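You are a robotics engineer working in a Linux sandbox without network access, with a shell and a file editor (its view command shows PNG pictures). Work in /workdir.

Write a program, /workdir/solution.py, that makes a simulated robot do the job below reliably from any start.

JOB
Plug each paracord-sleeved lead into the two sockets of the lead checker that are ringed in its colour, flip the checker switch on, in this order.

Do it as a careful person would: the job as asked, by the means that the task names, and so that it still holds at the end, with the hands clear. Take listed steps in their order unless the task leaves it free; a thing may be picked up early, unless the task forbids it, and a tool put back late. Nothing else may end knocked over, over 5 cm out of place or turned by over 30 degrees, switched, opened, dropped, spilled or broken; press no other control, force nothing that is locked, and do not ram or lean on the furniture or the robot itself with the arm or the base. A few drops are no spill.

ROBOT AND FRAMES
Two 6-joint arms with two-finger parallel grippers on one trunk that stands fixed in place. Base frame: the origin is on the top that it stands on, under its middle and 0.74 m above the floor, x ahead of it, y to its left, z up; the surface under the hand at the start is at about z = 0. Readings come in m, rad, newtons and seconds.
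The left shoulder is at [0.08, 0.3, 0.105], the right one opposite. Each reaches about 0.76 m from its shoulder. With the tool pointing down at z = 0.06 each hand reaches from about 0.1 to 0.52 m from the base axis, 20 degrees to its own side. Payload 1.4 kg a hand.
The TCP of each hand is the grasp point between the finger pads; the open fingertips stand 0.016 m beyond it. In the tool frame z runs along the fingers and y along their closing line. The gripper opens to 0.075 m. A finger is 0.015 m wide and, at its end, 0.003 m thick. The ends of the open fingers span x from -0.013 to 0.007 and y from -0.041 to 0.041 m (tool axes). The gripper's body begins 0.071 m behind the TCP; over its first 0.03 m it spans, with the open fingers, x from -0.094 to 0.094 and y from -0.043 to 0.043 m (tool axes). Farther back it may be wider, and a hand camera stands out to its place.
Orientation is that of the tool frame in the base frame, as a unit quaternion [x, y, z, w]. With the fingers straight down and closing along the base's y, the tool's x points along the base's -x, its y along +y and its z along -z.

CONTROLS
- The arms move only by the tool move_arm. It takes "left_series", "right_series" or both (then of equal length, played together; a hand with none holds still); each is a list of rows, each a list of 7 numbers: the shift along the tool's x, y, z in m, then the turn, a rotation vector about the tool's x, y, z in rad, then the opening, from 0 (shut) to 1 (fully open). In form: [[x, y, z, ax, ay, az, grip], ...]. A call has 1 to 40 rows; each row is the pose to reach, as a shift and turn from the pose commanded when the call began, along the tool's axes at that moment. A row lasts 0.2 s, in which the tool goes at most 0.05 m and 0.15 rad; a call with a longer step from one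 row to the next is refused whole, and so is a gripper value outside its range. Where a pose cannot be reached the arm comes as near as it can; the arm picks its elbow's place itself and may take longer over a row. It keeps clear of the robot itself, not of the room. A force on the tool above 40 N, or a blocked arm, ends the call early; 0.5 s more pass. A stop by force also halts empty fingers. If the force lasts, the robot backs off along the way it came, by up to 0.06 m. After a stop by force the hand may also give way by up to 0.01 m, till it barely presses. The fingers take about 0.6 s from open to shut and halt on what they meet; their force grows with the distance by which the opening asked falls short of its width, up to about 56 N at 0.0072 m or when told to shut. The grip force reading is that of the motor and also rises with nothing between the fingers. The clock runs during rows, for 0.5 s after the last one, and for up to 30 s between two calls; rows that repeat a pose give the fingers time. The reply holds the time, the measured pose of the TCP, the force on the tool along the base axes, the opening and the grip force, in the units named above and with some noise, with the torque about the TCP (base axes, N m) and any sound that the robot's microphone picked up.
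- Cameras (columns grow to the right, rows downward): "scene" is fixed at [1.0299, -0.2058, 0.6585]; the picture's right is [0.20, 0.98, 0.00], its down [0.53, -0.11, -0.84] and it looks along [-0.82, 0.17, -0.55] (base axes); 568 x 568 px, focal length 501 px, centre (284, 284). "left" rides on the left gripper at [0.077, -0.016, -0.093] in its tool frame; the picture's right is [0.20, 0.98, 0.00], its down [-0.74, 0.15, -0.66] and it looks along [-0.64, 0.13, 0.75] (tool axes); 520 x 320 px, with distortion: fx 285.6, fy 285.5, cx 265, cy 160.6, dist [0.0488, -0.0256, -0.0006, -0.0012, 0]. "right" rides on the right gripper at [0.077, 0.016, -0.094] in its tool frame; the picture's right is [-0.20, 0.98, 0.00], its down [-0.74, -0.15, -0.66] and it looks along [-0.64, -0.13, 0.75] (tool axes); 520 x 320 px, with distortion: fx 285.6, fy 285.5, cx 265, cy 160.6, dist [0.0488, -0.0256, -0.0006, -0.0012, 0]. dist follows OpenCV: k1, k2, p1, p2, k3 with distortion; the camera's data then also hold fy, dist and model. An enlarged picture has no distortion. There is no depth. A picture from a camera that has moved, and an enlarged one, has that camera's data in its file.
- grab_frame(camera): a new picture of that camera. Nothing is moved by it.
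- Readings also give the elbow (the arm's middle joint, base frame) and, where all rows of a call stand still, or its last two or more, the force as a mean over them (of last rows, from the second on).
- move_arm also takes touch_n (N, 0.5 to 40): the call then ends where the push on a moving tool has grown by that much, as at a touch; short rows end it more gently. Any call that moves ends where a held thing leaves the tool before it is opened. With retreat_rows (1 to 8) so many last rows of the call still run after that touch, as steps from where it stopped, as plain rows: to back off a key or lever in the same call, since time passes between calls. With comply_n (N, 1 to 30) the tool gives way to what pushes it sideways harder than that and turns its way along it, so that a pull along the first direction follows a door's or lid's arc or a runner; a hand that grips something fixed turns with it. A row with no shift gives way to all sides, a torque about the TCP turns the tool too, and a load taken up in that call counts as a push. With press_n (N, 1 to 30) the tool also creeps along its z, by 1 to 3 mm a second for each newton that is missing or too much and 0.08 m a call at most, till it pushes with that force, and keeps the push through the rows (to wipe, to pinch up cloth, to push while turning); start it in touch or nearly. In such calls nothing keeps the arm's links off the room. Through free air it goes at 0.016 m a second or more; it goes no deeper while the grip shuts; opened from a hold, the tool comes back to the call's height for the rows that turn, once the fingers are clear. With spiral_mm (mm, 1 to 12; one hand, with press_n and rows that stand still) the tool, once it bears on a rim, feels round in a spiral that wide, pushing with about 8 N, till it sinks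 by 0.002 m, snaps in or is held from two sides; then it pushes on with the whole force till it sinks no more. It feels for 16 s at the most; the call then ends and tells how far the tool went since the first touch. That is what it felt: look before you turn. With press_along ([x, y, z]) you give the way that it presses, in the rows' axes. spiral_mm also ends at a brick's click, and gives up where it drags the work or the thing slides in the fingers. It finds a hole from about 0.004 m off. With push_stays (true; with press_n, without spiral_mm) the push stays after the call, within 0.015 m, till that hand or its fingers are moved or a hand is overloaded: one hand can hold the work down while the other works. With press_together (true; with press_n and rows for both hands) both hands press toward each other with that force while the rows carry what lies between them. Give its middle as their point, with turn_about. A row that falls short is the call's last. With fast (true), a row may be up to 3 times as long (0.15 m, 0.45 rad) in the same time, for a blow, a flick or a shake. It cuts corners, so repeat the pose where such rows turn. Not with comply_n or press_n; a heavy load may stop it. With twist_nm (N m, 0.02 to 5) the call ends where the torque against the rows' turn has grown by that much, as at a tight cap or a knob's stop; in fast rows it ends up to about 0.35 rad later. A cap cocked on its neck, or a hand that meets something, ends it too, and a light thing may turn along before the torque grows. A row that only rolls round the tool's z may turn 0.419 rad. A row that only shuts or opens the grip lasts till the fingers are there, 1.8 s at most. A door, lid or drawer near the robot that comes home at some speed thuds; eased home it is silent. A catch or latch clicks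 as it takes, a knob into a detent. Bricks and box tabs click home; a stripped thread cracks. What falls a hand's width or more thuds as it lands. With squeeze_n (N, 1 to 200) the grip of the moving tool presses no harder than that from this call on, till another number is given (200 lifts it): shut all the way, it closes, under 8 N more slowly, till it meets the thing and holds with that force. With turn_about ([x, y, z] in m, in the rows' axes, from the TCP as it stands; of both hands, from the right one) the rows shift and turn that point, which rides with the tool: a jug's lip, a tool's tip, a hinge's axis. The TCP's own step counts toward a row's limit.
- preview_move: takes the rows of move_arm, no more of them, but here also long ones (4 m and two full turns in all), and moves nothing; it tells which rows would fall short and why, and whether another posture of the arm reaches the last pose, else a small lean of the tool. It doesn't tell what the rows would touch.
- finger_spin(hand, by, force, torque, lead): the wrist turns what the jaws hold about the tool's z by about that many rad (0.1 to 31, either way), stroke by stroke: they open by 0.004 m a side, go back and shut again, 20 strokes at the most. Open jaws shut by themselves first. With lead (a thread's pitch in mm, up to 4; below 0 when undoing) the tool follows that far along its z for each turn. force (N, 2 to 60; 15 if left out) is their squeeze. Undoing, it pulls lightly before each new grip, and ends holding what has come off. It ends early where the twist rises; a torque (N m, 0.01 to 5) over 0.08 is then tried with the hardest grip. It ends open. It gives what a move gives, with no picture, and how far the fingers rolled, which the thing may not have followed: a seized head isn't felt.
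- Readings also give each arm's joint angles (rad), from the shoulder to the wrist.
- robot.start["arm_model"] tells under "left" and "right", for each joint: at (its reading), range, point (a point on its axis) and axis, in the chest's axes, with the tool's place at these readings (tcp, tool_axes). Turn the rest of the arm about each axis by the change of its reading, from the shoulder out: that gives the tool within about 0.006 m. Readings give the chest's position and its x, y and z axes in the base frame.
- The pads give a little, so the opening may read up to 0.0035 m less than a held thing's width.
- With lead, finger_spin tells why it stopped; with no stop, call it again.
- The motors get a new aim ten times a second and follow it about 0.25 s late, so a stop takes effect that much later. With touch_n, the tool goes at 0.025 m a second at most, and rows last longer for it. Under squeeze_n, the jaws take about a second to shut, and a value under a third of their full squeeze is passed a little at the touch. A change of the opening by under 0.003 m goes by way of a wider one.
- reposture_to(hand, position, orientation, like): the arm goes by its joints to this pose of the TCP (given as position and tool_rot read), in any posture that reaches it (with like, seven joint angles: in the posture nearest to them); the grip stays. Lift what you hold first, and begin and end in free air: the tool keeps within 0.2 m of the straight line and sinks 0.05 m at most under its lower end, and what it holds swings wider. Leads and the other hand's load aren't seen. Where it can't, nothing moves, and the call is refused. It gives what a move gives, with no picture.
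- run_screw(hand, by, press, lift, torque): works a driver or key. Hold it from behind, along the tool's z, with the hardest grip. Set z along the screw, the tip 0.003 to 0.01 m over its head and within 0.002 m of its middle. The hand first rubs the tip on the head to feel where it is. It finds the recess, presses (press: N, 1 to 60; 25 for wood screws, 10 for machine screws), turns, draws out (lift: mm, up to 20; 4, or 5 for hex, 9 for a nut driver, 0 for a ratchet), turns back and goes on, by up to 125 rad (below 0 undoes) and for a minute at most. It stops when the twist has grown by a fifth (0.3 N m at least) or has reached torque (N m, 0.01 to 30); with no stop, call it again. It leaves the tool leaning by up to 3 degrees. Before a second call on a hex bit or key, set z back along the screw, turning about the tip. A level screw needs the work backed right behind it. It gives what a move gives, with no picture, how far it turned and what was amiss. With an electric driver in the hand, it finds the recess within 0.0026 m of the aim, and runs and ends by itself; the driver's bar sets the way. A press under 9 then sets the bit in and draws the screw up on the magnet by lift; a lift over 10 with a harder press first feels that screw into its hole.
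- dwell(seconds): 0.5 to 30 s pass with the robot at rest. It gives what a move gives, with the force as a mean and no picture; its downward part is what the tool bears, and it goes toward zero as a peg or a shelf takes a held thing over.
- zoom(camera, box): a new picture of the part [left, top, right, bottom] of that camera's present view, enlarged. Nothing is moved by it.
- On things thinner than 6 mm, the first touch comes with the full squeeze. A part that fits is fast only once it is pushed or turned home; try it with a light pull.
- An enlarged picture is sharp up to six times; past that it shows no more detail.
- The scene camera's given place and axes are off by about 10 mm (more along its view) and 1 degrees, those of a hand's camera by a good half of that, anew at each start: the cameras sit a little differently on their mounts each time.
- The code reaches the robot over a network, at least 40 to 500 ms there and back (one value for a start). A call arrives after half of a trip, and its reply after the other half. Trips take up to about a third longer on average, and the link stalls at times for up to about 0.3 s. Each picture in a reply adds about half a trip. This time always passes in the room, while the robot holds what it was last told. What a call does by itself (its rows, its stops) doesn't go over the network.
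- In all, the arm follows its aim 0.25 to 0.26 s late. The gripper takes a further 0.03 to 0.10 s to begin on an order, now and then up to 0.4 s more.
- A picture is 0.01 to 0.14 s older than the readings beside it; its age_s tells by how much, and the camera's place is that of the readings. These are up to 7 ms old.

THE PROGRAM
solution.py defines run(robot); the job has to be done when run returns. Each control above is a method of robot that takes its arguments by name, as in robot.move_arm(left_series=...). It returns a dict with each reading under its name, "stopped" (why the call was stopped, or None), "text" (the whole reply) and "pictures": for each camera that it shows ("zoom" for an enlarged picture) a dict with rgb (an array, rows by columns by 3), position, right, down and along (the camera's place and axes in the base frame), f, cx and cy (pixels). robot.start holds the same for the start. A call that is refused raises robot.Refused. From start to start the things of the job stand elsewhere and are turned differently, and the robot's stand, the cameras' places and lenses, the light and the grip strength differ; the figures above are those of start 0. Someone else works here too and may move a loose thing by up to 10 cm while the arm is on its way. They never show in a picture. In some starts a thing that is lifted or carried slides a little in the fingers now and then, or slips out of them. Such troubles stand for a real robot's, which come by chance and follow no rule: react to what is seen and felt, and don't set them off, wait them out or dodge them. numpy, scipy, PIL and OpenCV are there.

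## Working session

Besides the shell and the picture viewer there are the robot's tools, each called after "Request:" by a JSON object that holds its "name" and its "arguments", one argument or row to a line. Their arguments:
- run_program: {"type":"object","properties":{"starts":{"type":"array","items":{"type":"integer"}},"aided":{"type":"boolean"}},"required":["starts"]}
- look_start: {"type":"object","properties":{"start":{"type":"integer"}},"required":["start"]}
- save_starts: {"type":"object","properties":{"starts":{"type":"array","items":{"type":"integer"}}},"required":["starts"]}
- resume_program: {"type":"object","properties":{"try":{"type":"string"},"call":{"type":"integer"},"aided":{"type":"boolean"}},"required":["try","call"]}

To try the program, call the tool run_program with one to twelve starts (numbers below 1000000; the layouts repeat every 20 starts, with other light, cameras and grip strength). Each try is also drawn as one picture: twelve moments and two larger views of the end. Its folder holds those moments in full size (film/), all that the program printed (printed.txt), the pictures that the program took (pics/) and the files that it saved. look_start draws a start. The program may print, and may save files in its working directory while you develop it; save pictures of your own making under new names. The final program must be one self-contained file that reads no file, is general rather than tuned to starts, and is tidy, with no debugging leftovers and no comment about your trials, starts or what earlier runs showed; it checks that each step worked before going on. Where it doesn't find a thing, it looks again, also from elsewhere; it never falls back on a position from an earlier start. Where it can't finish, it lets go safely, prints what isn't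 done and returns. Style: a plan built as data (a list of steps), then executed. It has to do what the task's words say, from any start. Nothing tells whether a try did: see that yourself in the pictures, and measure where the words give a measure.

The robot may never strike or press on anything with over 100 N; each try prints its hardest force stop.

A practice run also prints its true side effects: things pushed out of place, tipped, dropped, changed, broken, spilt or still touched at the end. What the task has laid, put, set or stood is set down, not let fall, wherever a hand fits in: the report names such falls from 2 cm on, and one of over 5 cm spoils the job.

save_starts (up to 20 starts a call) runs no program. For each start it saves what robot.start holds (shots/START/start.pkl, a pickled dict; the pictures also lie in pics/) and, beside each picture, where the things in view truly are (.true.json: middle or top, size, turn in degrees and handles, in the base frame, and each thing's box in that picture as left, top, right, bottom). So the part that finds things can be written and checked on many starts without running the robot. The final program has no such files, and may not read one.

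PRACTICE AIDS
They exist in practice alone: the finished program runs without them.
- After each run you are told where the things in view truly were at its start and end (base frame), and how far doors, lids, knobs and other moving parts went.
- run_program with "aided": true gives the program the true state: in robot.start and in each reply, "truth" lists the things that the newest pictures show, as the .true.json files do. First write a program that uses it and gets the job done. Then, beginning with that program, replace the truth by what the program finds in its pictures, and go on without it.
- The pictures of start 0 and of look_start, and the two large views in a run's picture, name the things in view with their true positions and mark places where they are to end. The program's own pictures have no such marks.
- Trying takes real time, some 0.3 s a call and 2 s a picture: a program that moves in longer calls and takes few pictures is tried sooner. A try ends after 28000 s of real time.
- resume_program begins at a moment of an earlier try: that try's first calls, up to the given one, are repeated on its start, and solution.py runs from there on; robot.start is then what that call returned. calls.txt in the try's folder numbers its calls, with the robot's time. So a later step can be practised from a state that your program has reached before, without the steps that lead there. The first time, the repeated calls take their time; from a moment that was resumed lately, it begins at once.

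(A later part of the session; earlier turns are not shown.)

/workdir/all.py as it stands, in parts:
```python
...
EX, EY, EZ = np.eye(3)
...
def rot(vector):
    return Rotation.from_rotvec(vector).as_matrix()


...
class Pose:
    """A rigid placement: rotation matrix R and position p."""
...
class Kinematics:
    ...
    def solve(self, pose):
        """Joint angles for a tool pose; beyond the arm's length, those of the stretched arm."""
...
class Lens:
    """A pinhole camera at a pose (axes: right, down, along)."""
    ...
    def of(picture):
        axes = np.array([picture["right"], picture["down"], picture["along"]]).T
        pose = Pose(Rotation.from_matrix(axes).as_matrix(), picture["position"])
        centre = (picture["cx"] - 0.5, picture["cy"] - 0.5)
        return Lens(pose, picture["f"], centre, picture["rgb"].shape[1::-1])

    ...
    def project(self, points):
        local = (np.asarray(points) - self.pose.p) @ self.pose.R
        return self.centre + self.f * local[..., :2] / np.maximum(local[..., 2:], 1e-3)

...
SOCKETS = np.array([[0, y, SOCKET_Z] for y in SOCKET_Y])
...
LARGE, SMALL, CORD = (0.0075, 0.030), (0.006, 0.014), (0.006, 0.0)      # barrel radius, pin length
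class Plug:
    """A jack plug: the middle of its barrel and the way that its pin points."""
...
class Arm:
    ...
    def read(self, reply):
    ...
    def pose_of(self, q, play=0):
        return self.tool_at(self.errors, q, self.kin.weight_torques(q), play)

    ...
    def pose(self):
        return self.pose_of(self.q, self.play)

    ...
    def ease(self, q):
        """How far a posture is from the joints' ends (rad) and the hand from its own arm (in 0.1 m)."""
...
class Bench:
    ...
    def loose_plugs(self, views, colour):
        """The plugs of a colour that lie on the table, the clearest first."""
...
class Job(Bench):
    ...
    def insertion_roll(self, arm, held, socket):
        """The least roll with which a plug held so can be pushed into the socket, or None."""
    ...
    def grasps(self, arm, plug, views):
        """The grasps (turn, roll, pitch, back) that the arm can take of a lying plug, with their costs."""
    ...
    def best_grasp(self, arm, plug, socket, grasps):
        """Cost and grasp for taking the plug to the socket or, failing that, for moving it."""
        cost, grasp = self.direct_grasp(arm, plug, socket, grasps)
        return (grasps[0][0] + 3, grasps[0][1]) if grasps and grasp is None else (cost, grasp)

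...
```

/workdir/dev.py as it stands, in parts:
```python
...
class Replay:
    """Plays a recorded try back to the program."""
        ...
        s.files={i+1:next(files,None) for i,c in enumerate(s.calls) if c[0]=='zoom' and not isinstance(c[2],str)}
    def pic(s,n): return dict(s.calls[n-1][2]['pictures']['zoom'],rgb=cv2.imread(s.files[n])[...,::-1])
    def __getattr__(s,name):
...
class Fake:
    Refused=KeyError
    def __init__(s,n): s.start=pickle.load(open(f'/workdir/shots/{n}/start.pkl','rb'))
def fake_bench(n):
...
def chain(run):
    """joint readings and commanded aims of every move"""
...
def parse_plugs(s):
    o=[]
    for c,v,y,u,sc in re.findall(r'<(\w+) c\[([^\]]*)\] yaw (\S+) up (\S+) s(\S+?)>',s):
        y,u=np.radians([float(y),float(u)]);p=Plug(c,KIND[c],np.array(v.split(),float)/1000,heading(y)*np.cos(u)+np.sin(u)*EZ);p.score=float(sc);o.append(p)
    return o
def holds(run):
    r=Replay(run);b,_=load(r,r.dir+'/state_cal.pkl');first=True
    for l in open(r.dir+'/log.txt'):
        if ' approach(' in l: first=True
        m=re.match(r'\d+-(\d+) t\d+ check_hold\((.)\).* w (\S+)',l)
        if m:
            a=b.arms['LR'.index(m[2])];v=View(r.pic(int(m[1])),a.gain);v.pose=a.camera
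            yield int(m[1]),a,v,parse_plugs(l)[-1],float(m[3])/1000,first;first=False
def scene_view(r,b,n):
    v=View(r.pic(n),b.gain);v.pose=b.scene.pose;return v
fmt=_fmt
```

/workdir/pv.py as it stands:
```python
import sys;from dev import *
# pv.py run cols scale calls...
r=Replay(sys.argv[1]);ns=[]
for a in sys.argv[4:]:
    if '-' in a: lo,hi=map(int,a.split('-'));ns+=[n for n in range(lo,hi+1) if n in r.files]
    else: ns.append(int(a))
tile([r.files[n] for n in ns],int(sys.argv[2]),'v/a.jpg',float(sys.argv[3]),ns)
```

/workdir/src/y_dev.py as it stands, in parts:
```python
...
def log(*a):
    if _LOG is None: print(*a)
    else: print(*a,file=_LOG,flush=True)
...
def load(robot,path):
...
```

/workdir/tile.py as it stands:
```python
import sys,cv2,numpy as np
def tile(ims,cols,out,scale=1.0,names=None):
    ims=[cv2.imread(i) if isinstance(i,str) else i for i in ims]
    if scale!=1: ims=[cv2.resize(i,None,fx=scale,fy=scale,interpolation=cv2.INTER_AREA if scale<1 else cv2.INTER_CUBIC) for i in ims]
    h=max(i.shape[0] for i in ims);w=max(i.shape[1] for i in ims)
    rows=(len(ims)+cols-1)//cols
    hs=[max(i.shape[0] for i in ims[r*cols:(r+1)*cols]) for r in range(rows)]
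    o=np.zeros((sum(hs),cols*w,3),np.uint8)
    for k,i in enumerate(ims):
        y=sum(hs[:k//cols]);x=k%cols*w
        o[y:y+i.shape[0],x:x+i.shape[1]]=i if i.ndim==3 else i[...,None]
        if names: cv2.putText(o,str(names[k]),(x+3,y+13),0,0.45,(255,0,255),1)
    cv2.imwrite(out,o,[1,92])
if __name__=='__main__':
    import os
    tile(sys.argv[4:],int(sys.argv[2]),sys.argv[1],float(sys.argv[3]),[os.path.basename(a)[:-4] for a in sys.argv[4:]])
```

View /workdir/runs/011_start2/film.png

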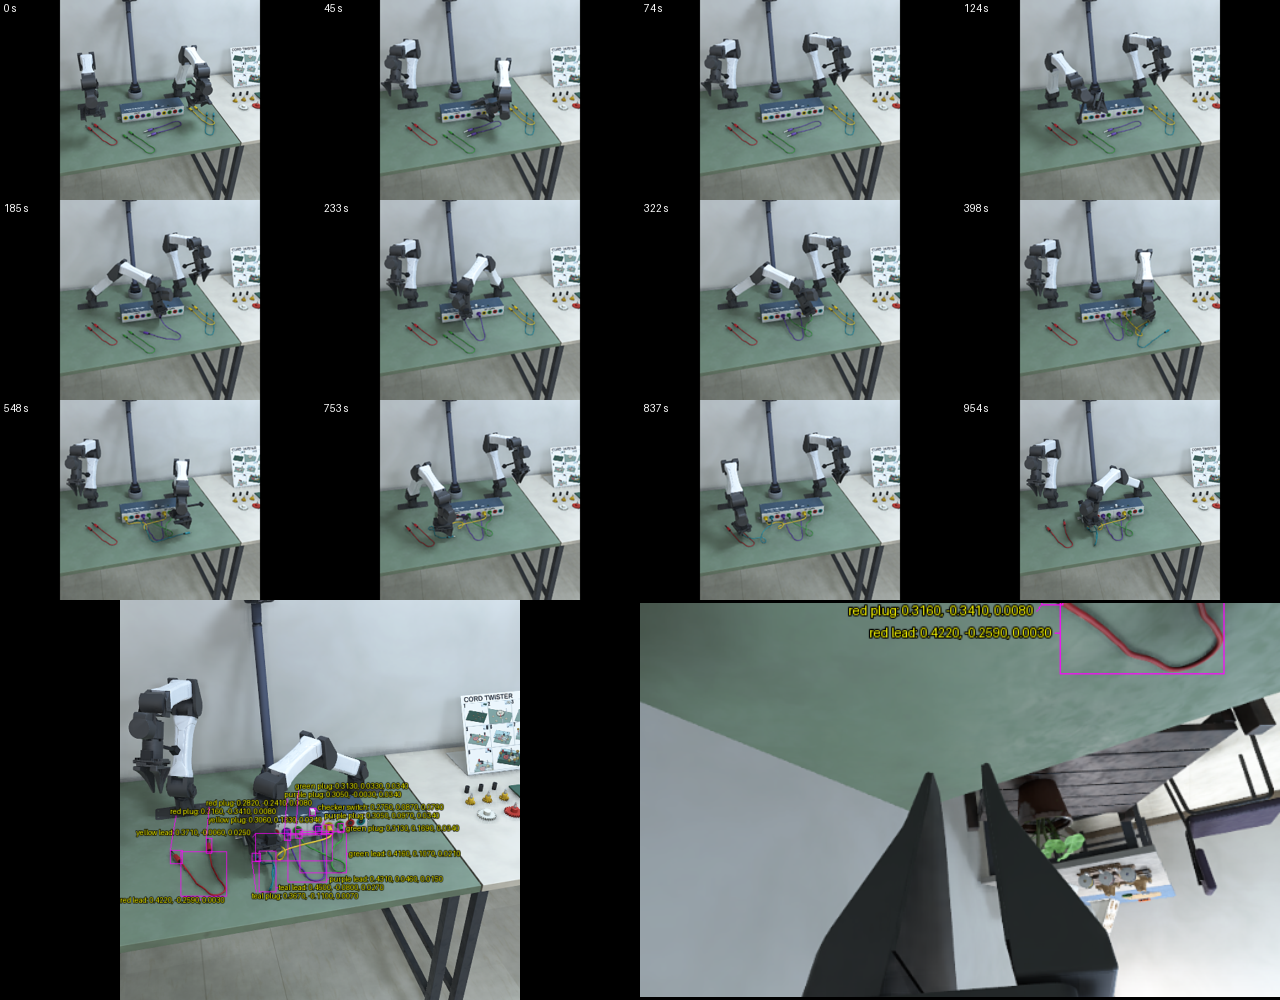

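```bash
cd /workdir && cat > t30.py <<'E'
from dev import *
r=Replay('011_start2')
for n in (421,422,423,424,425):
    nm,k,rep=r.calls[n-1]
    print(n,nm,{a:(np.array(b).shape if 'series' in a else b) for a,b in k.items()})
    if n==423:
        print(np.array(k['right_series']).round(3)[:14]);print(rep['text'][:1500])
ch=[x for x in chain('011_start2') if 414<=x.i<=425 and x.side=='right']
for x in ch: print(x.i,fmt(x.pose),x.force,x.width, np.degrees(x.q))
x=[x for x in ch if x.i==422][0]
rows=np.array(r.calls[422][1]['right_series'])
for i,row in enumerate(rows):
    q=x.kin.solve(x.cmd@Pose(rot(row[3:6]),row[:3]));print(i+1,fmt(x.pose_of(q)),np.degrees(q),x.ease(q))
E
python3 t30.py
```

```text
421 move_arm {'right_series': (4, 7)}
422 move_arm {'right_series': (8, 7)}
423 move_arm {'right_series': (13, 7)}
[[ 0.01 -0.   -0.   -0.01  0.01  0.01  0.21]
 [ 0.02 -0.01 -0.01 -0.01 -0.01  0.02  0.21]
 [ 0.03 -0.02 -0.02 -0.01 -0.03  0.04  0.21]
 [ 0.05 -0.03 -0.03 -0.01 -0.06  0.06  0.21]
 [ 0.07 -0.05 -0.04 -0.01 -0.1   0.09  0.21]
 [ 0.1  -0.07 -0.06  0.   -0.14  0.12  0.21]
 [ 0.12 -0.09 -0.08  0.01 -0.18  0.16  0.21]
 [ 0.15 -0.11 -0.1   0.03 -0.23  0.19  0.21]
 [ 0.18 -0.13 -0.11  0.05 -0.27  0.23  0.21]
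 [ 0.2  -0.15 -0.13  0.07 -0.31  0.26  0.21]
 [ 0.23 -0.17 -0.15  0.09 -0.35  0.3   0.21]
 [ 0.24 -0.18 -0.16  0.11 -0.38  0.32  0.21]
 [ 0.24 -0.18 -0.16  0.11 -0.38  0.32  0.21]]
clock: 614.5
left_position: [0.2407, 0.3709, 0.1996]
left_tool_rot: [-0.189, 0.958, 0.053, 0.207]
left_ft_force: [1.1, -0.1, 0.1]
left_ft_torque: [0.05, 0.03, 0.04]
left_gripper_width: 0.0188
left_finger_force: 0.1
left_joint angles: [-0.346, -0.469, 0.0, 1.892, 1.29, 1.613, 0.035]
left_elbow: [-0.0329, 0.2645, 0.3393]
right_position: [0.295, -0.2636, 0.174]
right_tool_rot: [0.153, 0.966, 0.149, 0.148]
right_ft_force: [0.0, 0.8, 0.0]
right_ft_torque: [-0.1, 0.17, 0.01]
right_gripper_width: 0.0214
right_finger_force: 0.1
right_joint angles: [-0.086, -0.272, 0.0, 1.895, 1.19, 1.297, 0.276]
right_elbow: [0.0093, -0.2971, 0.3581]
right joints allow a turn about the tool's z of: [1.745, -2.618]
chest position: [-0.0001, -0.0001, 0.1048]
chest axes: [[1.0, 0.0001, 0.0], [-0.0001, 1.0, 0.0], [0.0, 0.0, 1.0]]
heard: thud
stops so far: 1, the hardest at 62 N
stopped in row 11 (right hand): the force on the tool passed its limit at 62 N (the readings are from after the stop); the commanded pose is now the measured one
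424 move_arm {'right_series': (5, 7)}
425 reposture_to {'hand': 'right', 'position': [0.23559683514865382, -0.35882290292891145, 0.19908518655750068], 'like': [-0.29, -0.428, 0.0, 1.888, 1.304, 1.548, 0.087], 'orientation': [0.1802511321026873, 0.9633626353827489, -0.020583315475564065, 0.1975304767577336]}
414 P[167.  -91.6  19.1] [-2.91 -0.68  1.  ] 0.0234 [ 29.68  57.97 -47.47 -17.29   2.28 -31.29]
415 P[166.4 -93.   18.5] [-1.01 -0.9   1.19] 0.0037 [ 29.59  58.03 -47.45 -17.03   2.23 -31.08]
416 P[168.  -99.1  22.6] [-0.2  0.1 -0.8] 0.0037 [ 28.83  53.5  -39.9  -22.4    2.51 -30.72]
417 P[ 171.6 -133.3   21.9] [1.11 1.99 0.1 ] 0.0037 [ 25.02  52.8  -38.45 -20.51   3.48 -27.31]
418 P[ 179.4 -169.8   25.5] [0.62 2.2  0.1 ] 0.0037 [ 20.94  53.99 -41.38 -16.19   3.6  -23.12]
419 P[ 185.  -205.5   25.7] [ 0.11  1.2  -0.3 ] 0.0037 [ 16.98  55.49 -44.08 -12.41   3.43 -19.28]
420 P[ 186.9 -232.1   26.2] [-1.08  3.21  0.9 ] 0.0037 [ 14.01  57.75 -48.17  -7.95   3.43 -16.31]
421 P[ 188.3 -233.7   26.1] [-3.02  1.24 -0.21] 0.0156 [ 13.99  58.01 -48.7   -7.8    2.91 -16.  ]
422 P[ 186.5 -231.5   59.6] [ 1.32  2.29 -0.6 ] 0.0156 [ 14.01  51.81 -45.18  -9.12   3.83 -16.13]
423 P[  -9.  -331.6  177.1] [0.01 0.8  0.  ] 0.0214 [ -4.92 -15.6   18.62 -21.85  15.68 -15.82]
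424 P[ -56.4 -418.8  196.7] [-0.39  0.8  -1.4 ] 0.0161 [-16.48 -24.51  18.18 -15.31   1.26  -5.11]
1 P[ 183.2 -234.9   62. ] [ 13.8   49.77 -42.01 -10.56   3.76 -16.19] 0.14947142692904147
2 P[ 171.5 -243.8   68.4] [ 13.09  43.88 -33.14 -14.49   3.55 -16.36] 0.2179866499966281
3 P[ 156.7 -255.2   76.7] [ 12.15  37.46 -24.26 -18.13   3.25 -16.52] 0.281492598462027
4 P[ 138.4 -269.3   86.8] [ 10.91  30.37 -15.39 -21.37   2.83 -16.62] 0.3380896869231933
5 P[ 115.7 -286.8   99.6] [  9.22  22.33  -6.52 -23.99   2.26 -16.59] 0.38386208348799666
6 P[  88.8 -307.6  114.5] [  6.95  13.48   1.79 -25.56   1.53 -16.28] 0.4112256052083268
7 P[  60.3 -329.6  130.5] [  4.16   4.67   8.53 -25.7    0.76 -15.53] 0.41363526455583977
8 P[  31.5 -351.8  146.6] [  0.77  -3.69  13.47 -24.51   0.08 -14.21] 0.3928758036837278
9 P[   2.6 -374.1  162.7] [ -3.42 -11.47  16.72 -22.24  -0.36 -12.13] 0.3532557864233454
10 P[ -26.6 -396.6  179. ] [ -8.74 -18.49  18.38 -19.19  -0.34  -9.  ] 0.2999448303375604
11 P[ -56.1 -419.3  195.4] [-15.73 -24.53  18.53 -15.68   0.49  -4.42] 0.23877335880844908
12 P[ -70.8 -430.7  203.7] [-20.03 -27.07  18.07 -13.88   1.36  -1.44] 0.20732597989924317
13 P[ -70.8 -430.7  203.7] [-20.03 -27.07  18.07 -13.88   1.36  -1.44] 0.20732597989924317
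```

```bash
cd /workdir && cat > t31.py <<'E'
from dev import *
for run in sys.argv[1:]:
    r=Replay(run);ch={(x.i,x.side[0].upper()):x for x in chain(run)}
    held=None;feels=[]
    for l in open(r.dir+'/log.txt'):
        if 'check_hold' in l and 'SETBACK' not in l: held=parse_plugs(l)[-1];feels=[]
        m=re.match(r'(\d+)-(\d+) t\d+ feel\((.), (\d)\)',l)
        if m: feels.append(int(m[2]))
        m=re.match(r'(\d+)-(\d+) (t\d+ )?insert\((.), (\d), (\S+?)\)',l)
        if m and feels:
            s=int(m[5]);o=f'{m[4]}{held.colour[0]}{s} {feels[0]:4d}'
            for n in (feels[0]-1,feels[0]):
                x=ch[n,m[4]];tip=x.pose(held.tip)-SOCKETS[s]
                o+=f' | lag {((x.aim-x.q)*1000).round(0).astype(int)} tip {(tip*1000).round(1)}'
            print(re.sub(r' +',' ',o),'FAIL' if 'SETBACK' in l else '')
E
python3 t31.py 011_start1 011_start3 011_start7 011_start8
```

```text
Rp5 95 | lag [ 3 -6 4 -4 -8 -4] tip [ 6.6 -0.5 -0.6] | lag [ 2 1 2 39 26 -5] tip [-11. -0.4 1.3] 
Rp3 137 | lag [ 3 -8 8 -10 -5 -11] tip [ 6.9 -1.3 0.1] | lag [ 5 -1 5 40 14 -1] tip [-11.5 -0.6 2. ] 
Rg4 177 | lag [ 2 -3 4 -9 -1 -2] tip [ 6.3 -1.4 0.4] | lag [ 2 0 2 50 32 -3] tip [-8.8 -0.2 0. ] 
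Rg7 216 | lag [ -1 -5 9 -14 0 3] tip [ 5.9 -1. 0.4] | lag [ 7 0 3 48 57 -8] tip [-3.3 -0.9 -0.9] 
Ly6 252 | lag [ -2 4 -11 6 6 6] tip [ 6.4 1.7 -0.7] | lag [ -2 1 -2 40 -17 -3] tip [-12.7 0.4 1.3] 
Ly0 295 | lag [ 2 -4 4 -15 2 4] tip [ 5.3 2.9 -1.8] | lag [ -2 2 -6 32 -29 -3] tip [-12.3 0.3 0.6] 
Rr2 339 | lag [-5 -6 7 -4 11 3] tip [ 7.6 -0.4 -0.7] | lag [ 1 -5 6 48 17 1] tip [-9.8 -0.2 0.8] 
Rr8 384 | lag [ 2 -4 9 -14 2 -1] tip [ 7.4 -2.5 0.5] | lag [ 5 -3 2 28 27 5] tip [-11.5 -0.8 0.6] 
Lt9 424 | lag [-5 6 -3 -5 6 10] tip [6.2 2.4 1.2] | lag [ -3 -1 6 57 -22 7] tip [-7.8 0.6 0.6] 
Lt1 467 | lag [ 1 7 -6 -8 -2 2] tip [6.5 2.7 2. ] | lag [ -7 4 -3 37 -62 7] tip [-3.8 2.7 -0.8] FAIL
Lt1 528 | lag [ -1 -3 13 -17 2 7] tip [7.6 2.3 2. ] | lag [ -7 -1 3 33 -63 7] tip [-3.4 2.7 -1.5] 
Rp5 90 | lag [-2 -4 3 -5 -3 -6] tip [ 6.2 -0.5 -0.1] | lag [ 0 1 2 36 23 3] tip [-12.4 -0.1 2. ] 
Rp3 130 | lag [-1 -2 4 -5 -5 -4] tip [6.4 0.1 0.6] | lag [ 1 -1 5 43 15 0] tip [-11.8 0.2 1.8] 
Ly6 168 | lag [-4 -5 3 -1 1 11] tip [ 8.5 2.3 -1.1] | lag [ -1 -5 3 38 -19 3] tip [-11.9 0.4 0.7] 
Ly0 213 | lag [ 0 -13 17 -19 -1 3] tip [ 7.2 2.3 -2.9] | lag [ -1 0 2 30 -38 -1] tip [-10.6 -0.4 0.6] 
Rg4 257 | lag [ 3 -2 6 -9 0 -7] tip [ 7.7 -1.6 1.1] | lag [ 1 3 0 55 35 2] tip [-7.7 0. 0.2] 
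Rg7 299 | lag [ 0 -2 1 -5 1 -6] tip [ 7.1 -1.8 -0.5] | lag [ 3 -8 15 30 42 -3] tip [-7.2 -0. 0.2] 
Rr2 336 | lag [-1 0 2 -4 4 -6] tip [ 7.1 -1.5 0.4] | lag [ 0 0 3 48 11 0] tip [-11.5 0.4 2.1] 
Rr8 379 | lag [ 0 4 0 -1 3 -2] tip [ 8. -0.6 2. ] | lag [ 7 -4 16 35 52 -6] tip [-4.1 -0.5 0.9] 
Lt9 423 | lag [ 0 0 5 -7 0 5] tip [7. 0.9 1.3] | lag [ -2 -6 9 57 -24 7] tip [-6.9 -0.1 -0.1] 
Lt1 466 | lag [ 0 -3 4 -6 -2 2] tip [ 7.6 1.5 -0.3] | lag [ -8 -17 33 14 -57 6] tip [-3.3 1.3 -0.9] 
Rp5 97 | lag [ 0 1 -5 3 -2 -9] tip [ 6.8 -1.5 -0.7] | lag [ 1 -11 8 33 34 -4] tip [-10.2 -0.6 -1.8] 
Rp3 141 | lag [ 4 -2 -1 1 -2 -11] tip [ 7.7 -1.7 -0.5] | lag [ 1 -5 5 38 16 -4] tip [-12.2 0.2 1.1] 
Rg4 178 | lag [ 4 0 -4 1 0 -9] tip [ 7.8 -2.6 -1. ] | lag [ 5 4 -1 51 36 -1] tip [-7. -0.1 0.5] 
Rg7 217 | lag [ 3 -10 16 -14 8 -6] tip [ 9.6 -2.3 -1. ] | lag [ 2 0 3 34 46 1] tip [-8.3 -0.2 0.4] 
Ly6 254 | lag [ 2 5 -11 4 -2 3] tip [ 5.5 2. -0.9] | lag [ -4 5 -2 67 -36 9] tip [-4.6 0.9 -0.6] 
Ly0 303 | lag [-2 9 -9 -4 4 8] tip [7.2 3.1 2.4] | lag [ -9 10 -16 45 -52 8] tip [-4.2 3.3 -0.7] 
Rr2 348 | lag [ 5 -5 5 3 -4 -10] tip [ 9.2 -0.3 -0.5] | lag [ 0 -1 4 39 17 2] tip [-12.5 0.1 1.7] 
Rr8 392 | lag [ 4 14 -21 3 8 -5] tip [ 9. -4.2 0.9] | lag [ 8 5 -7 32 64 -4] tip [-4.3 -4.6 -1.3] FAIL
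Rr8 457 | lag [ 0 27 -43 28 0 -5] tip [ 7.5 -1. 1.8] | lag [ 8 3 0 37 57 -12] tip [-4. -3.3 -0.6] 
Lt9 499 | lag [ 3 0 2 -6 7 8] tip [ 5.7 -0.3 0.8] | lag [ -1 5 4 63 -18 5] tip [-7.5 0.3 0.9] 
Lt1 572 | lag [ -3 17 -37 5 -6 8] tip [ 7.1 7. -1.4] | lag [ -7 4 -6 31 -61 7] tip [-4.4 5. -0.9] 
Rp5 96 | lag [ 1 -4 4 -5 -4 -15] tip [ 7.4 -1.9 -0.2] | lag [ 2 -4 2 38 18 -3] tip [-12.2 -0.1 0.6] 
Rp3 136 | lag [ 5 -1 0 -2 -7 -12] tip [ 7.4 -2. 0.2] | lag [ 1 3 -4 51 15 -4] tip [-12. -0.5 0.8] 
Rg4 180 | lag [-2 1 -2 -1 2 -5] tip [ 6.9 -1.5 -0.2] | lag [ 4 -3 6 63 54 -10] tip [-2.4 -1.4 -1.5] 
Rg7 224 | lag [ 0 5 -13 3 -2 -6] tip [ 6.3 -2.8 -0.9] | lag [ 6 10 -16 50 60 -10] tip [-4.7 -4.1 -1.1] FAIL
Lg7 273 | lag [-4 -5 7 -7 -1 9] tip [8.4 2. 0.3] | lag [ -3 -4 8 50 -28 7] tip [-5.9 0.9 -0.8] 
Rr2 310 | lag [ 3 1 0 -1 -1 -11] tip [ 7.7 -2.1 0.4] | lag [ 6 6 1 77 27 -10] tip [-3.4 -0.4 -0.3] 
Rr8 355 | lag [ 1 -1 -4 -2 1 -5] tip [ 7.6 -2.5 -1.3] | lag [ 3 2 -9 38 23 2] tip [-11.9 -0.4 0.6] 
Ly6 392 | lag [-3 -8 13 4 -1 1] tip [11.4 -1.7 -0.5] | lag [ -3 0 4 46 -37 3] tip [-7.7 0.8 0.2] 
Ly0 440 | lag [-2 1 8 -9 3 4] tip [7.8 1.3 2.6] | lag [ -4 -5 13 19 -27 1] tip [-11.6 0.1 2. ] 
Lt9 482 | lag [ -4 -5 7 -11 7 10] tip [6.6 1.5 0.9] | lag [ -1 -3 7 59 -31 3] tip [-6.2 0.2 -0.2] 
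Lt1 526 | lag [ -2 -8 15 -22 5 4] tip [6.2 2.9 0.3] | lag [ -7 -2 11 27 -44 -1] tip [-6.3 0.1 1.6] 
```

```bash
cd /workdir && cat > t32.py <<'E'
from dev import *
def go(run,side,lo,hi,s):
    r=Replay(run);held=None
    for l in open(r.dir+'/log.txt'):
        m=re.match(r'(\d+)-(\d+) t\d+ check_hold',l)
        if m and int(m[2])<lo: held=parse_plugs(l)[-1]
    print(run,side,s)
    for x in chain(run):
        if lo<=x.i<=hi and x.side==side:
            t=lambda P:((P(held.tip)-SOCKETS[s])*1000).round(1)
            print(x.i,'aim',t(x.pose_of(x.aim)),'is',t(x.pose),'play',x.play[0].round(1),'lag',((x.aim-x.q)*1000).round(0).astype(int),'F',x.force.round(1),'q',np.degrees(x.q).round(0) if x.i==lo else '')
go('011_start1','left',466,476,1);go('011_start7','right',391,401,8);go('011_start8','right',223,233,7);go('011_start6','left',476,486,1)
E
python3 t32.py | sed 's/  */ /g'
```

```text
011_start1 left 1
466 aim [ 7. -0.1 0. ] is [6.5 2.7 2. ] play -1.0 lag [ 1 7 -6 -8 -2 2] F [1.1 0.1 0.5] q [-56. 57. -51. -17. -10. 57.]
467 aim [-21.8 3.3 3.3] is [-3.8 2.7 -0.8] play -1.0 lag [ -7 4 -3 37 -62 7] F [ 5.2 2.6 -1.7] q 
468 aim [ 7. -0.1 0. ] is [4.7 0.2 1.2] play 1.0 lag [ 5 -2 12 -17 -13 -9] F [-1.7 2.7 -0.6] q 
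469 aim [-21.8 2.8 3.3] is [-3.4 2.8 -1.8] play -1.0 lag [ -9 3 -6 40 -58 9] F [ 7.1 -0.6 0.1] q 
470 aim [ 7. -0.6 0. ] is [4.9 0.4 0.7] play 1.0 lag [ 3 0 5 -12 -9 -2] F [0.6 0.4 0. ] q 
471 aim [-21.8 2.8 3.8] is [-3.5 2.5 -1.8] play -1.0 lag [ -7 0 -2 37 -64 7] F [ 7.5 -0.2 0.6] q 
472 aim [ 7. -0.6 0.5] is [ 5.4 -0.1 1.4] play 1.0 lag [ 4 0 7 -12 -14 -8] F [-1. 2.3 -0.5] q 
473 aim [-21.8 2.8 3.8] is [-3.6 3. 0.1] play -1.0 lag [ -8 0 5 28 -62 6] F [ 4.4 3.2 -2.3] q 
474 aim [ 7. -0.6 0.5] is [5.7 1. 2.3] play 1.0 lag [ 1 -5 19 -23 -8 0] F [-1.7 2.7 -1.3] q 
475 aim [-21.8 2.8 3.8] is [-3.6 2.9 -0.7] play -1.0 lag [ -9 5 -7 39 -58 8] F [ 6.5 -0.4 0.8] q 
476 aim [ 7. -0.6 0.5] is [ 5.1 -0.1 0.9] play 1.0 lag [ 5 12 -17 4 -16 -9] F [-1.9 2.8 -0.2] q 
011_start7 right 8
391 aim [ 6.9 -0.1 -0.1] is [ 9. -4.2 0.9] play 1.0 lag [ 4 14 -21 3 8 -5] F [-0.3 -3.8 0. ] q [ 56. 58. -55. -15. 7. -55.]
392 aim [-21.5 -3.5 4.2] is [-4.3 -4.6 -1.3] play 1.0 lag [ 8 5 -7 32 64 -4] F [ 2.4 -4. -2.6] q 
393 aim [ 6.9 -0.1 -0.1] is [ 8.9 -2.3 -0.3] play -1.0 lag [ 1 6 -8 0 17 -1] F [-1.3 -3.6 -1.6] q 
394 aim [-21.5 -3.5 4.2] is [-4. -4.8 -2. ] play 1.0 lag [ 9 12 -23 45 62 -7] F [7.8 0.6 0.9] q 
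395 aim [ 6.9 -0.1 -0.1] is [ 8.9 -1.8 0.4] play -1.0 lag [ -1 -2 12 -11 21 -1] F [-1.1 -2. -1.7] q 
396 aim [-21.5 -3.5 4.2] is [-4. -4.8 -0.6] play 1.0 lag [ 9 9 -12 37 60 -8] F [ 3.1 -3.1 -2.5] q 
397 aim [ 6.9 -0.1 -0.1] is [ 8.1 -3.1 0.1] play -1.0 lag [ 2 28 -48 22 15 3] F [-1.8 -3.3 -0.9] q 
398 aim [-21.5 -3.5 4.2] is [-3.9 -4.5 -1.4] play 1.0 lag [ 9 13 -22 46 60 -8] F [ 3.7 -2.7 -1.7] q 
399 aim [ 6.9 -0.1 -0.1] is [ 8.5 -1.1 0.5] play -1.0 lag [ 0 6 -5 1 15 0] F [-2.1 -2.3 -1.7] q 
400 aim [-21.5 -3.5 4.2] is [-4. -3.9 -0.4] play 1.0 lag [ 9 -2 10 24 60 -8] F [ 4.3 -3.6 -1.7] q 
401 aim [ 6.9 -0.1 -0.1] is [ 7.9 -1. -0.1] play -1.0 lag [-3 6 -6 1 21 6] F [-2.4 -3.9 0.3] q 
011_start8 right 7
223 aim [ 7. -0.1 0.1] is [ 6.3 -2.8 -0.9] play 1.0 lag [ 0 5 -13 3 -2 -6] F [1.7 1.4 0. ] q [ 55. 41. -25. -19. -1. -52.]
224 aim [-21.5 -3.5 3.7] is [-4.7 -4.1 -1.1] play 1.0 lag [ 6 10 -16 50 60 -10] F [ 7.4 -0. 1.4] q 
225 aim [ 7. -0.1 0.1] is [ 5.2 -1.9 -0.4] play -1.0 lag [ -1 14 -24 11 7 6] F [-1.7 -2.2 -0.4] q 
226 aim [-21.5 -3.5 3.7] is [-4.7 -4.4 -1.5] play 1.0 lag [ 6 5 -11 45 62 -11] F [ 6. -0.6 0.4] q 
227 aim [ 7. -0.1 0.1] is [ 5.4 -2.5 -0.2] play -1.0 lag [ -1 12 -22 8 7 3] F [-0.3 -1.2 -0.1] q 
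228 aim [-21.5 -3.5 3.7] is [-4.6 -4.2 -1. ] play 1.0 lag [ 6 10 -15 49 62 -9] F [7.1 0.1 0.4] q 
229 aim [ 7. -0.1 0.1] is [ 5.7 -1.5 -0.2] play -1.0 lag [ -1 8 -14 4 7 4] F [-1. -0.5 -0.7] q 
230 aim [-21.5 -3.5 3.7] is [-4.6 -4.2 -1.5] play 1.0 lag [ 6 2 -5 41 62 -11] F [6.1 0.8 0.4] q 
231 aim [ 7. -0.1 0.1] is [ 5.7 -1.5 0.1] play -1.0 lag [ -1 9 -14 3 7 7] F [-1.3 -2.1 -0.9] q 
232 aim [-21.5 -3.5 3.7] is [-4.6 -4.2 -1. ] play 1.0 lag [ 6 0 0 36 62 -11] F [6.2 1.1 1.8] q 
233 aim [ 7. -0.1 0.1] is [ 5.7 -1.3 0.1] play -1.0 lag [ -1 13 -21 11 5 3] F [-0.2 -1.1 -0.7] q 
011_start6 left 1
476 aim [ 7. -0.1 0.1] is [7.1 2.9 1.9] play -1.0 lag [ -2 10 -14 -1 2 8] F [-1. 0.9 0.5] q [-56. 57. -51. -17. -9. 59.]
477 aim [-21.5 3.2 3. ] is [-2.6 3.3 -1.4] play -1.0 lag [-10 2 -3 37 -59 8] F [ 7.6 -1. 0.9] q 
478 aim [ 7. -0.1 0.1] is [6.9 1.5 1.2] play 1.0 lag [ 0 3 1 -9 -9 -1] F [-2.6 2.8 -0.6] q 
479 aim [-21.5 3.2 3. ] is [-2.7 3.5 -1. ] play -1.0 lag [ -9 11 -17 46 -63 7] F [ 3.9 3.9 -0.4] q 
480 aim [ 7. -0.1 0.1] is [6.5 1.1 0.7] play 1.0 lag [ 1 8 -9 1 -9 -1] F [-0.9 0.6 -0.5] q 
481 aim [-21.5 2.7 3. ] is [-2.7 4.1 -1.5] play -1.0 lag [-11 15 -26 50 -61 11] F [ 6.9 -0.8 0.2] q 
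482 aim [ 7. -0.6 0.1] is [6.8 1.3 1.3] play 1.0 lag [ -1 20 -31 12 -10 -8] F [-1.7 1.3 -0.1] q 
483 aim [-21.5 2.7 3. ] is [-2.5 2.2 -1. ] play -1.0 lag [-11 0 2 35 -56 9] F [5. 1.1 0.6] q 
484 aim [ 7. -0.6 0.1] is [6.1 0.7 1.2] play 1.0 lag [ 1 5 -3 -8 -10 -9] F [-0.9 2.4 0.2] q 
485 aim [-21.5 2.7 3.5] is [-2.7 2.4 -0.5] play -1.0 lag [-11 2 -2 37 -56 7] F [ 7. -1.5 0.2] q 
486 aim [ 7. -0.6 0.6] is [6.9 0.9 2.5] play 1.0 lag [ 1 3 5 -11 -12 -3] F [-2. 2. -0.8] q 
```

```bash
cd /workdir && cat > t33.py <<'E'
import re,glob,sys,numpy as np
E={'L':[],'S':[]};M={'L':[],'S':[]};seq=[]
for f in sorted(glob.glob(f'runs/{sys.argv[1]}/log.txt')):
    feels=[]
    for l in open(f):
        if 'check_hold' in l and 'SETBACK' not in l: col=re.search(r'<(\w+)',l)[1];feels=[];snap=None
        m=re.match(r'(\d+)-(\d+) t\d+ feel\((.), (\d)\) -> \((\S+), \[(.*)\]',l)
        if m: feels.append((int(m[2]),float(m[5]),np.array(m[6].split(),float)))
        m=re.match(r'(\d+)-(\d+) (t\d+ )?insert\((.), (\d), (\S+?)\)',l)
        if m and feels:
            k='S' if col in('teal','green') else 'L';groups=[]
            for x in feels:
                if groups and x[0]-groups[-1][-1][0]<=1: groups[-1].append(x)
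                else: groups.append([x])
            ok='SETBACK' not in l
            if ok:
                g=groups.pop();home=g[-2][2][0];E[k].append(g[0][2][0])
                if k=='S': seq.append(f"{f.split('/')[1][4:]} {m[4]}{col[0]}{m[5]} miss {[float(x[0][2][0]) for x in groups]} in "+' '.join(f'{x[1]:.0f}N:{x[2][0]}' for x in g[1:]))
            M[k]+=[g[0][2][0] for g in groups[:2]]
for k in 'LS': print(k,'entries',np.sort(E[k]));print(k,'misses',np.sort(M[k]))
print('\n'.join(seq[:int(sys.argv[2])]))
E
python3 t33.py '011*' 14
```

```text
L entries [-12.2 -12.  -11.7 -11.7 -11.4 -11.4 -11.4 -11.3 -11.3 -11.2 -11.1 -11.1
 -11.1 -11.1 -11.  -11.  -10.9 -10.9 -10.9 -10.9 -10.8 -10.8 -10.6 -10.5
 -10.4 -10.4 -10.4 -10.3 -10.3 -10.3 -10.3 -10.3 -10.2 -10.2 -10.   -9.9
  -9.8  -9.7  -9.6  -9.5  -9.4  -8.9  -8.4  -8.4  -8.1  -6.2]
L misses [-2.8 -2.7 -2.4 -2.4 -2.3 -2.2 -2.1 -1.9 -1.9 -1.9 -1.4 -1.3 -1.3 -1.1
 -0.9 -0.6 -0.5]
S entries [-7.1 -7.1 -6.8 -6.7 -6.6 -6.5 -6.4 -6.1 -6.  -5.7 -5.7 -5.7 -5.6 -5.6
 -5.6 -5.5 -5.3 -5.3 -5.3 -5.2 -5.2 -5.2 -5.1 -5.  -4.9 -4.7 -4.6 -4.5
 -4.4 -4.3 -3.9]
S misses [-3.1 -3.1 -2.4 -2.3 -2.2 -2.1 -2.1 -2.1 -2.1 -2.1 -2.  -1.7 -1.7 -1.7
 -1.6 -1.6 -1.6 -1.6 -1.3 -1.3 -1.2 -1.2 -1.1 -1.  -0.8 -0.5 -0.5 -0.5
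 -0.5 -0.3 -0.2 -0.2 -0.2 -0.1 -0.1 -0.1 -0.   0.3  0.4  0.6  0.6  1.1
  1.1  1.6  1.7]
start1 Rg4 miss [] in 4N:-7.1 4N:-7.7 6N:-8.0 8N:-7.9 10N:-7.5 11N:-11.8 -0N:-12.8 -4N:-12.7
start1 Rg7 miss [-1.3] in 4N:-6.1 4N:-7.7 5N:-8.1 8N:-8.5 10N:-8.8 12N:-12.7 -0N:-13.3 -3N:-12.1
start1 Lt9 miss [] in 4N:-5.6 4N:-7.6 5N:-7.8 7N:-7.2 9N:-6.7 11N:-6.6 12N:-10.9 -1N:-14.1 -4N:-14.7
start1 Lt1 miss [-1.3, -1.6] in 4N:-4.4 4N:-7.5 4N:-8.1 5N:-9.6 7N:-9.8 9N:-10.7 10N:-11.2 11N:-14.6 -0N:-16.3 -3N:-14.0
start2 Rg4 miss [] in 3N:-6.6 4N:-9.3 4N:-9.5 6N:-10.0 8N:-9.9 10N:-10.5 12N:-14.0 0N:-15.3 -3N:-13.8
start2 Rg7 miss [] in 4N:-5.7 4N:-8.7 5N:-9.3 6N:-10.4 8N:-10.9 10N:-11.8 12N:-15.6 0N:-16.2 -3N:-13.8
start2 Lt1 miss [] in 3N:-6.5 3N:-9.3 3N:-9.7 6N:-9.4 8N:-9.5 10N:-9.7 12N:-9.6 14N:-13.6 -1N:-16.2 -4N:-14.8
start3 Rg4 miss [] in 4N:-5.7 4N:-6.7 6N:-7.1 8N:-6.8 10N:-7.1 12N:-10.5 -0N:-12.5 -4N:-12.0
start3 Rg7 miss [] in 3N:-5.7 3N:-7.3 5N:-8.5 7N:-8.5 9N:-9.0 11N:-9.3 13N:-12.6 0N:-13.7 -3N:-12.1
start3 Lt9 miss [] in 4N:-5.3 4N:-8.4 4N:-8.7 6N:-8.4 7N:-9.1 9N:-9.6 11N:-13.2 -0N:-14.1 -4N:-14.2
start3 Lt1 miss [-2.1, -1.6, -1.6, -2.0, -1.6, -4.1, -1.6] in 4N:-5.2 4N:-8.4 4N:-9.6 6N:-10.7 8N:-12.0 10N:-12.2 12N:-16.0 0N:-16.1 -3N:-13.2
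start4 Rg4 miss [] in 4N:-4.5 4N:-7.0 3N:-7.4 5N:-7.6 7N:-7.1 9N:-6.7 11N:-7.1 13N:-10.7 -1N:-13.1 -4N:-13.3
start4 Rg7 miss [] in 3N:-5.1 3N:-7.4 3N:-7.7 5N:-7.9 7N:-7.7 9N:-7.5 11N:-8.2 12N:-11.6 -1N:-14.2 -4N:-14.1
start4 Lt9 miss [] in 3N:-6.7 3N:-8.2 5N:-8.2 7N:-8.0 9N:-8.5 10N:-8.8 12N:-12.4 -0N:-14.0 -3N:-13.6
```

```bash
cd /workdir && cat >> dev.py <<'E'
def stock(run,n):
    """the job as it stood after the survey that ended at call n"""
    r=Replay(run);b,_=load(r,r.dir+f'/state_{n}.pkl')
    if n=='cal': n=int(re.search(r'SAVED cal at call (\d+)',open(r.dir+'/log.txt').read())[1])
    b.tiles=[scene_view(r,b,k) for k in sorted(k for k in r.files if k<=n)[-4:]];r.n=n
    return r,b
E
cat > t34.py <<'E'
from dev import *
r,b=stock('011_start2',366)
plugs=b.loose_plugs(b.tiles,'teal');print(fmt(plugs),[a.base*1000 for a in b.arms])
for p in plugs:
    for a in b.arms:
        g=b.grasps(a,p,b.tiles)
        for s in (1,9): print(fmt(a),s,len(g),fmt(b.best_grasp(a,p,s,g)) if g else None)
held=Plug('teal',SMALL,[0.002,0,0.012],EX)
for a in b.arms: print([ (s,fmt(b.insertion_roll(a,held,s))) for s in (1,9,8)])
E
python3 t34.py; python3 pv.py 011_start2 4 0.55 363-366 403-406
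```

```text
(<teal c[191.  158.1   6. ] yaw 92.3 up -0.5 s0.89>, <teal c[   1.  -112.7    6. ] yaw 121.6 up -0.1 s0.52>) [array([-245.56,  236.14,   -0.81]), array([-254.01, -361.42,   -0.53])]
L 1 328 (0.785, (0, 0, 0, 0.008))
L 9 328 (0.774, (0, 0, 0, 0.008))
R 1 0 None
R 9 0 None
L 1 0 None
L 9 0 None
R 1 0 None
R 9 0 None
[(1, '-0.105'), (9, '0'), (8, '0')]
[(1, '0'), (9, '0.681'), (8, '0.524')]
```

View /workdir/v/a.jpg

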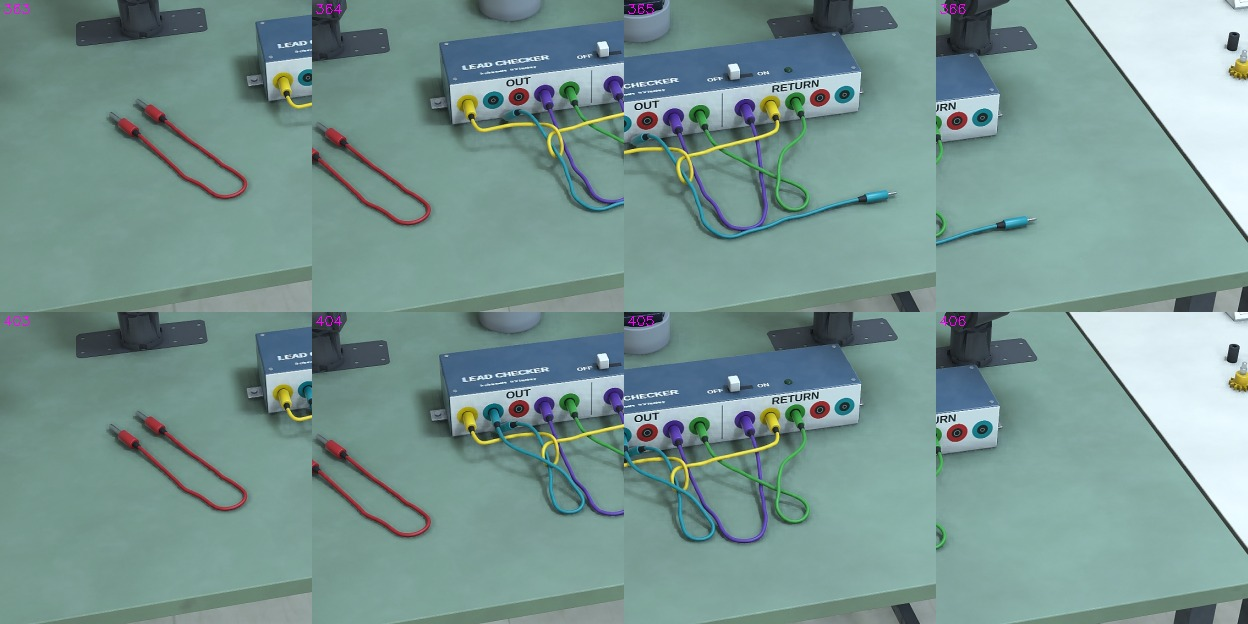

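```bash
cd /workdir && python3 pv.py 011_start2 4 0.55 114 115 224 225 266 267 321 322; python3 lg.py 011_start2 225 366
```

```text
011_start2: |225 survey() occ [] seated 4 knob 22.3
225 t340  (L, <yellow c[-48.2 301.5 7.5] y-166.0 u-0.3 s0.94>, (0, 0, 0, 0.008), 6) |227 see ([-48.2 301.4 7.5] y-165.4 u0.0 s0.89>) |229 see ([-48.7 301.5 7.5] y-165.2 u0.0 s0.86>) g (0, 0, 0, 0.002)) |233 h [0.4 -0 10.1] y0.0 u-0.8 s0.69> w 13.4 |245 h [0.5 -0.1 10.2] y0.0 u-1.0 s0.61> w 13.4 x1 |267 survey() occ [] seated 5 knob 22.3
267 t389  (L, <yellow c[75.1 216.9 7.5] y116.5 u-0.6 s0.94>, (0, 0, 0, 0.008), 0) |269 see ([74.9 217.9 7.5] y115.5 u0.0 s0.89>) |271 see ([75.5 218.1 7.5] y115.5 u0.0 s0.89>) g (0, 0, 0, 0.002)) |275 h [1.3 -0 11.7] y0.0 u-0.9 s0.79> w 13.6 |288 h [1.2 0 11.8] y0.0 u-1.5 s0.67> w 13.6 !309 insert: yellow plug did not find its socket; |318 put_down(L) -> None |323 survey() occ [] seated 5 knob 22.3
323 t481  (R, <yellow c[82.1 -135 7.5] y-152.7 u-0.9 s0.94>, (0, 0, 0, 0.002), 0) |325 see ([81.5 -135.2 7.5] y-152.0 u0.0 s0.89>) |327 see ([82 -135.3 7.5] y-152.0 u0.0 s0.84>) g (0, 0, 0, 0.002)) |331 h [1.7 -0.2 10.4] y-0.0 u-0.6 s0.70> w 13.8 |336 h [1.5 -0.2 10.5] y-0.0 u-0.8 s0.68> w 13.8 x4 |366 survey() occ [] seated 6 knob 22.3
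366 t542  (L, <teal c[191 158.1 6] y92.3 u-0.5 s0.89>, (0, 0, 0, 0.008), 1)
```

View /workdir/v/a.jpg

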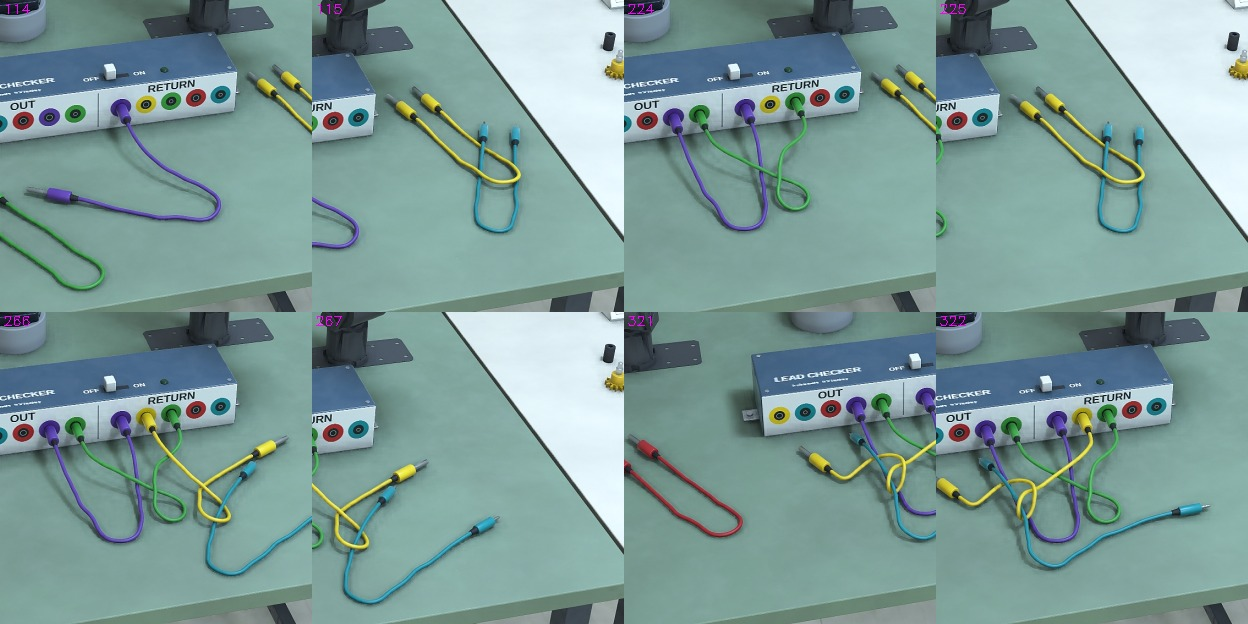

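```bash
cd /workdir && cat > t35.py <<'E'
from dev import *
ims=[]
for n in range(20):
    st=pickle.load(open(f'shots/{n}/start.pkl','rb'));p=st['pictures']['scene'];L=Lens.of(p)
    ys,xs=np.meshgrid(np.linspace(-0.52,0.52,480),np.linspace(0.14,0.6,212))
    px=L.project(np.stack([xs,ys,0*xs+0.004],-1)).astype(np.float32)
    im=cv2.remap(np.ascontiguousarray(p['rgb'][...,::-1]),px,None,cv2.INTER_CUBIC);cv2.putText(im,str(n),(3,18),0,0.6,(255,0,255),2);ims.append(im)
cv2.imwrite('v/a.jpg',np.vstack([np.hstack(ims[i:i+4]) for i in range(0,20,4)]),[1,90])
E
python3 t35.py
```

```text
(no output)
```

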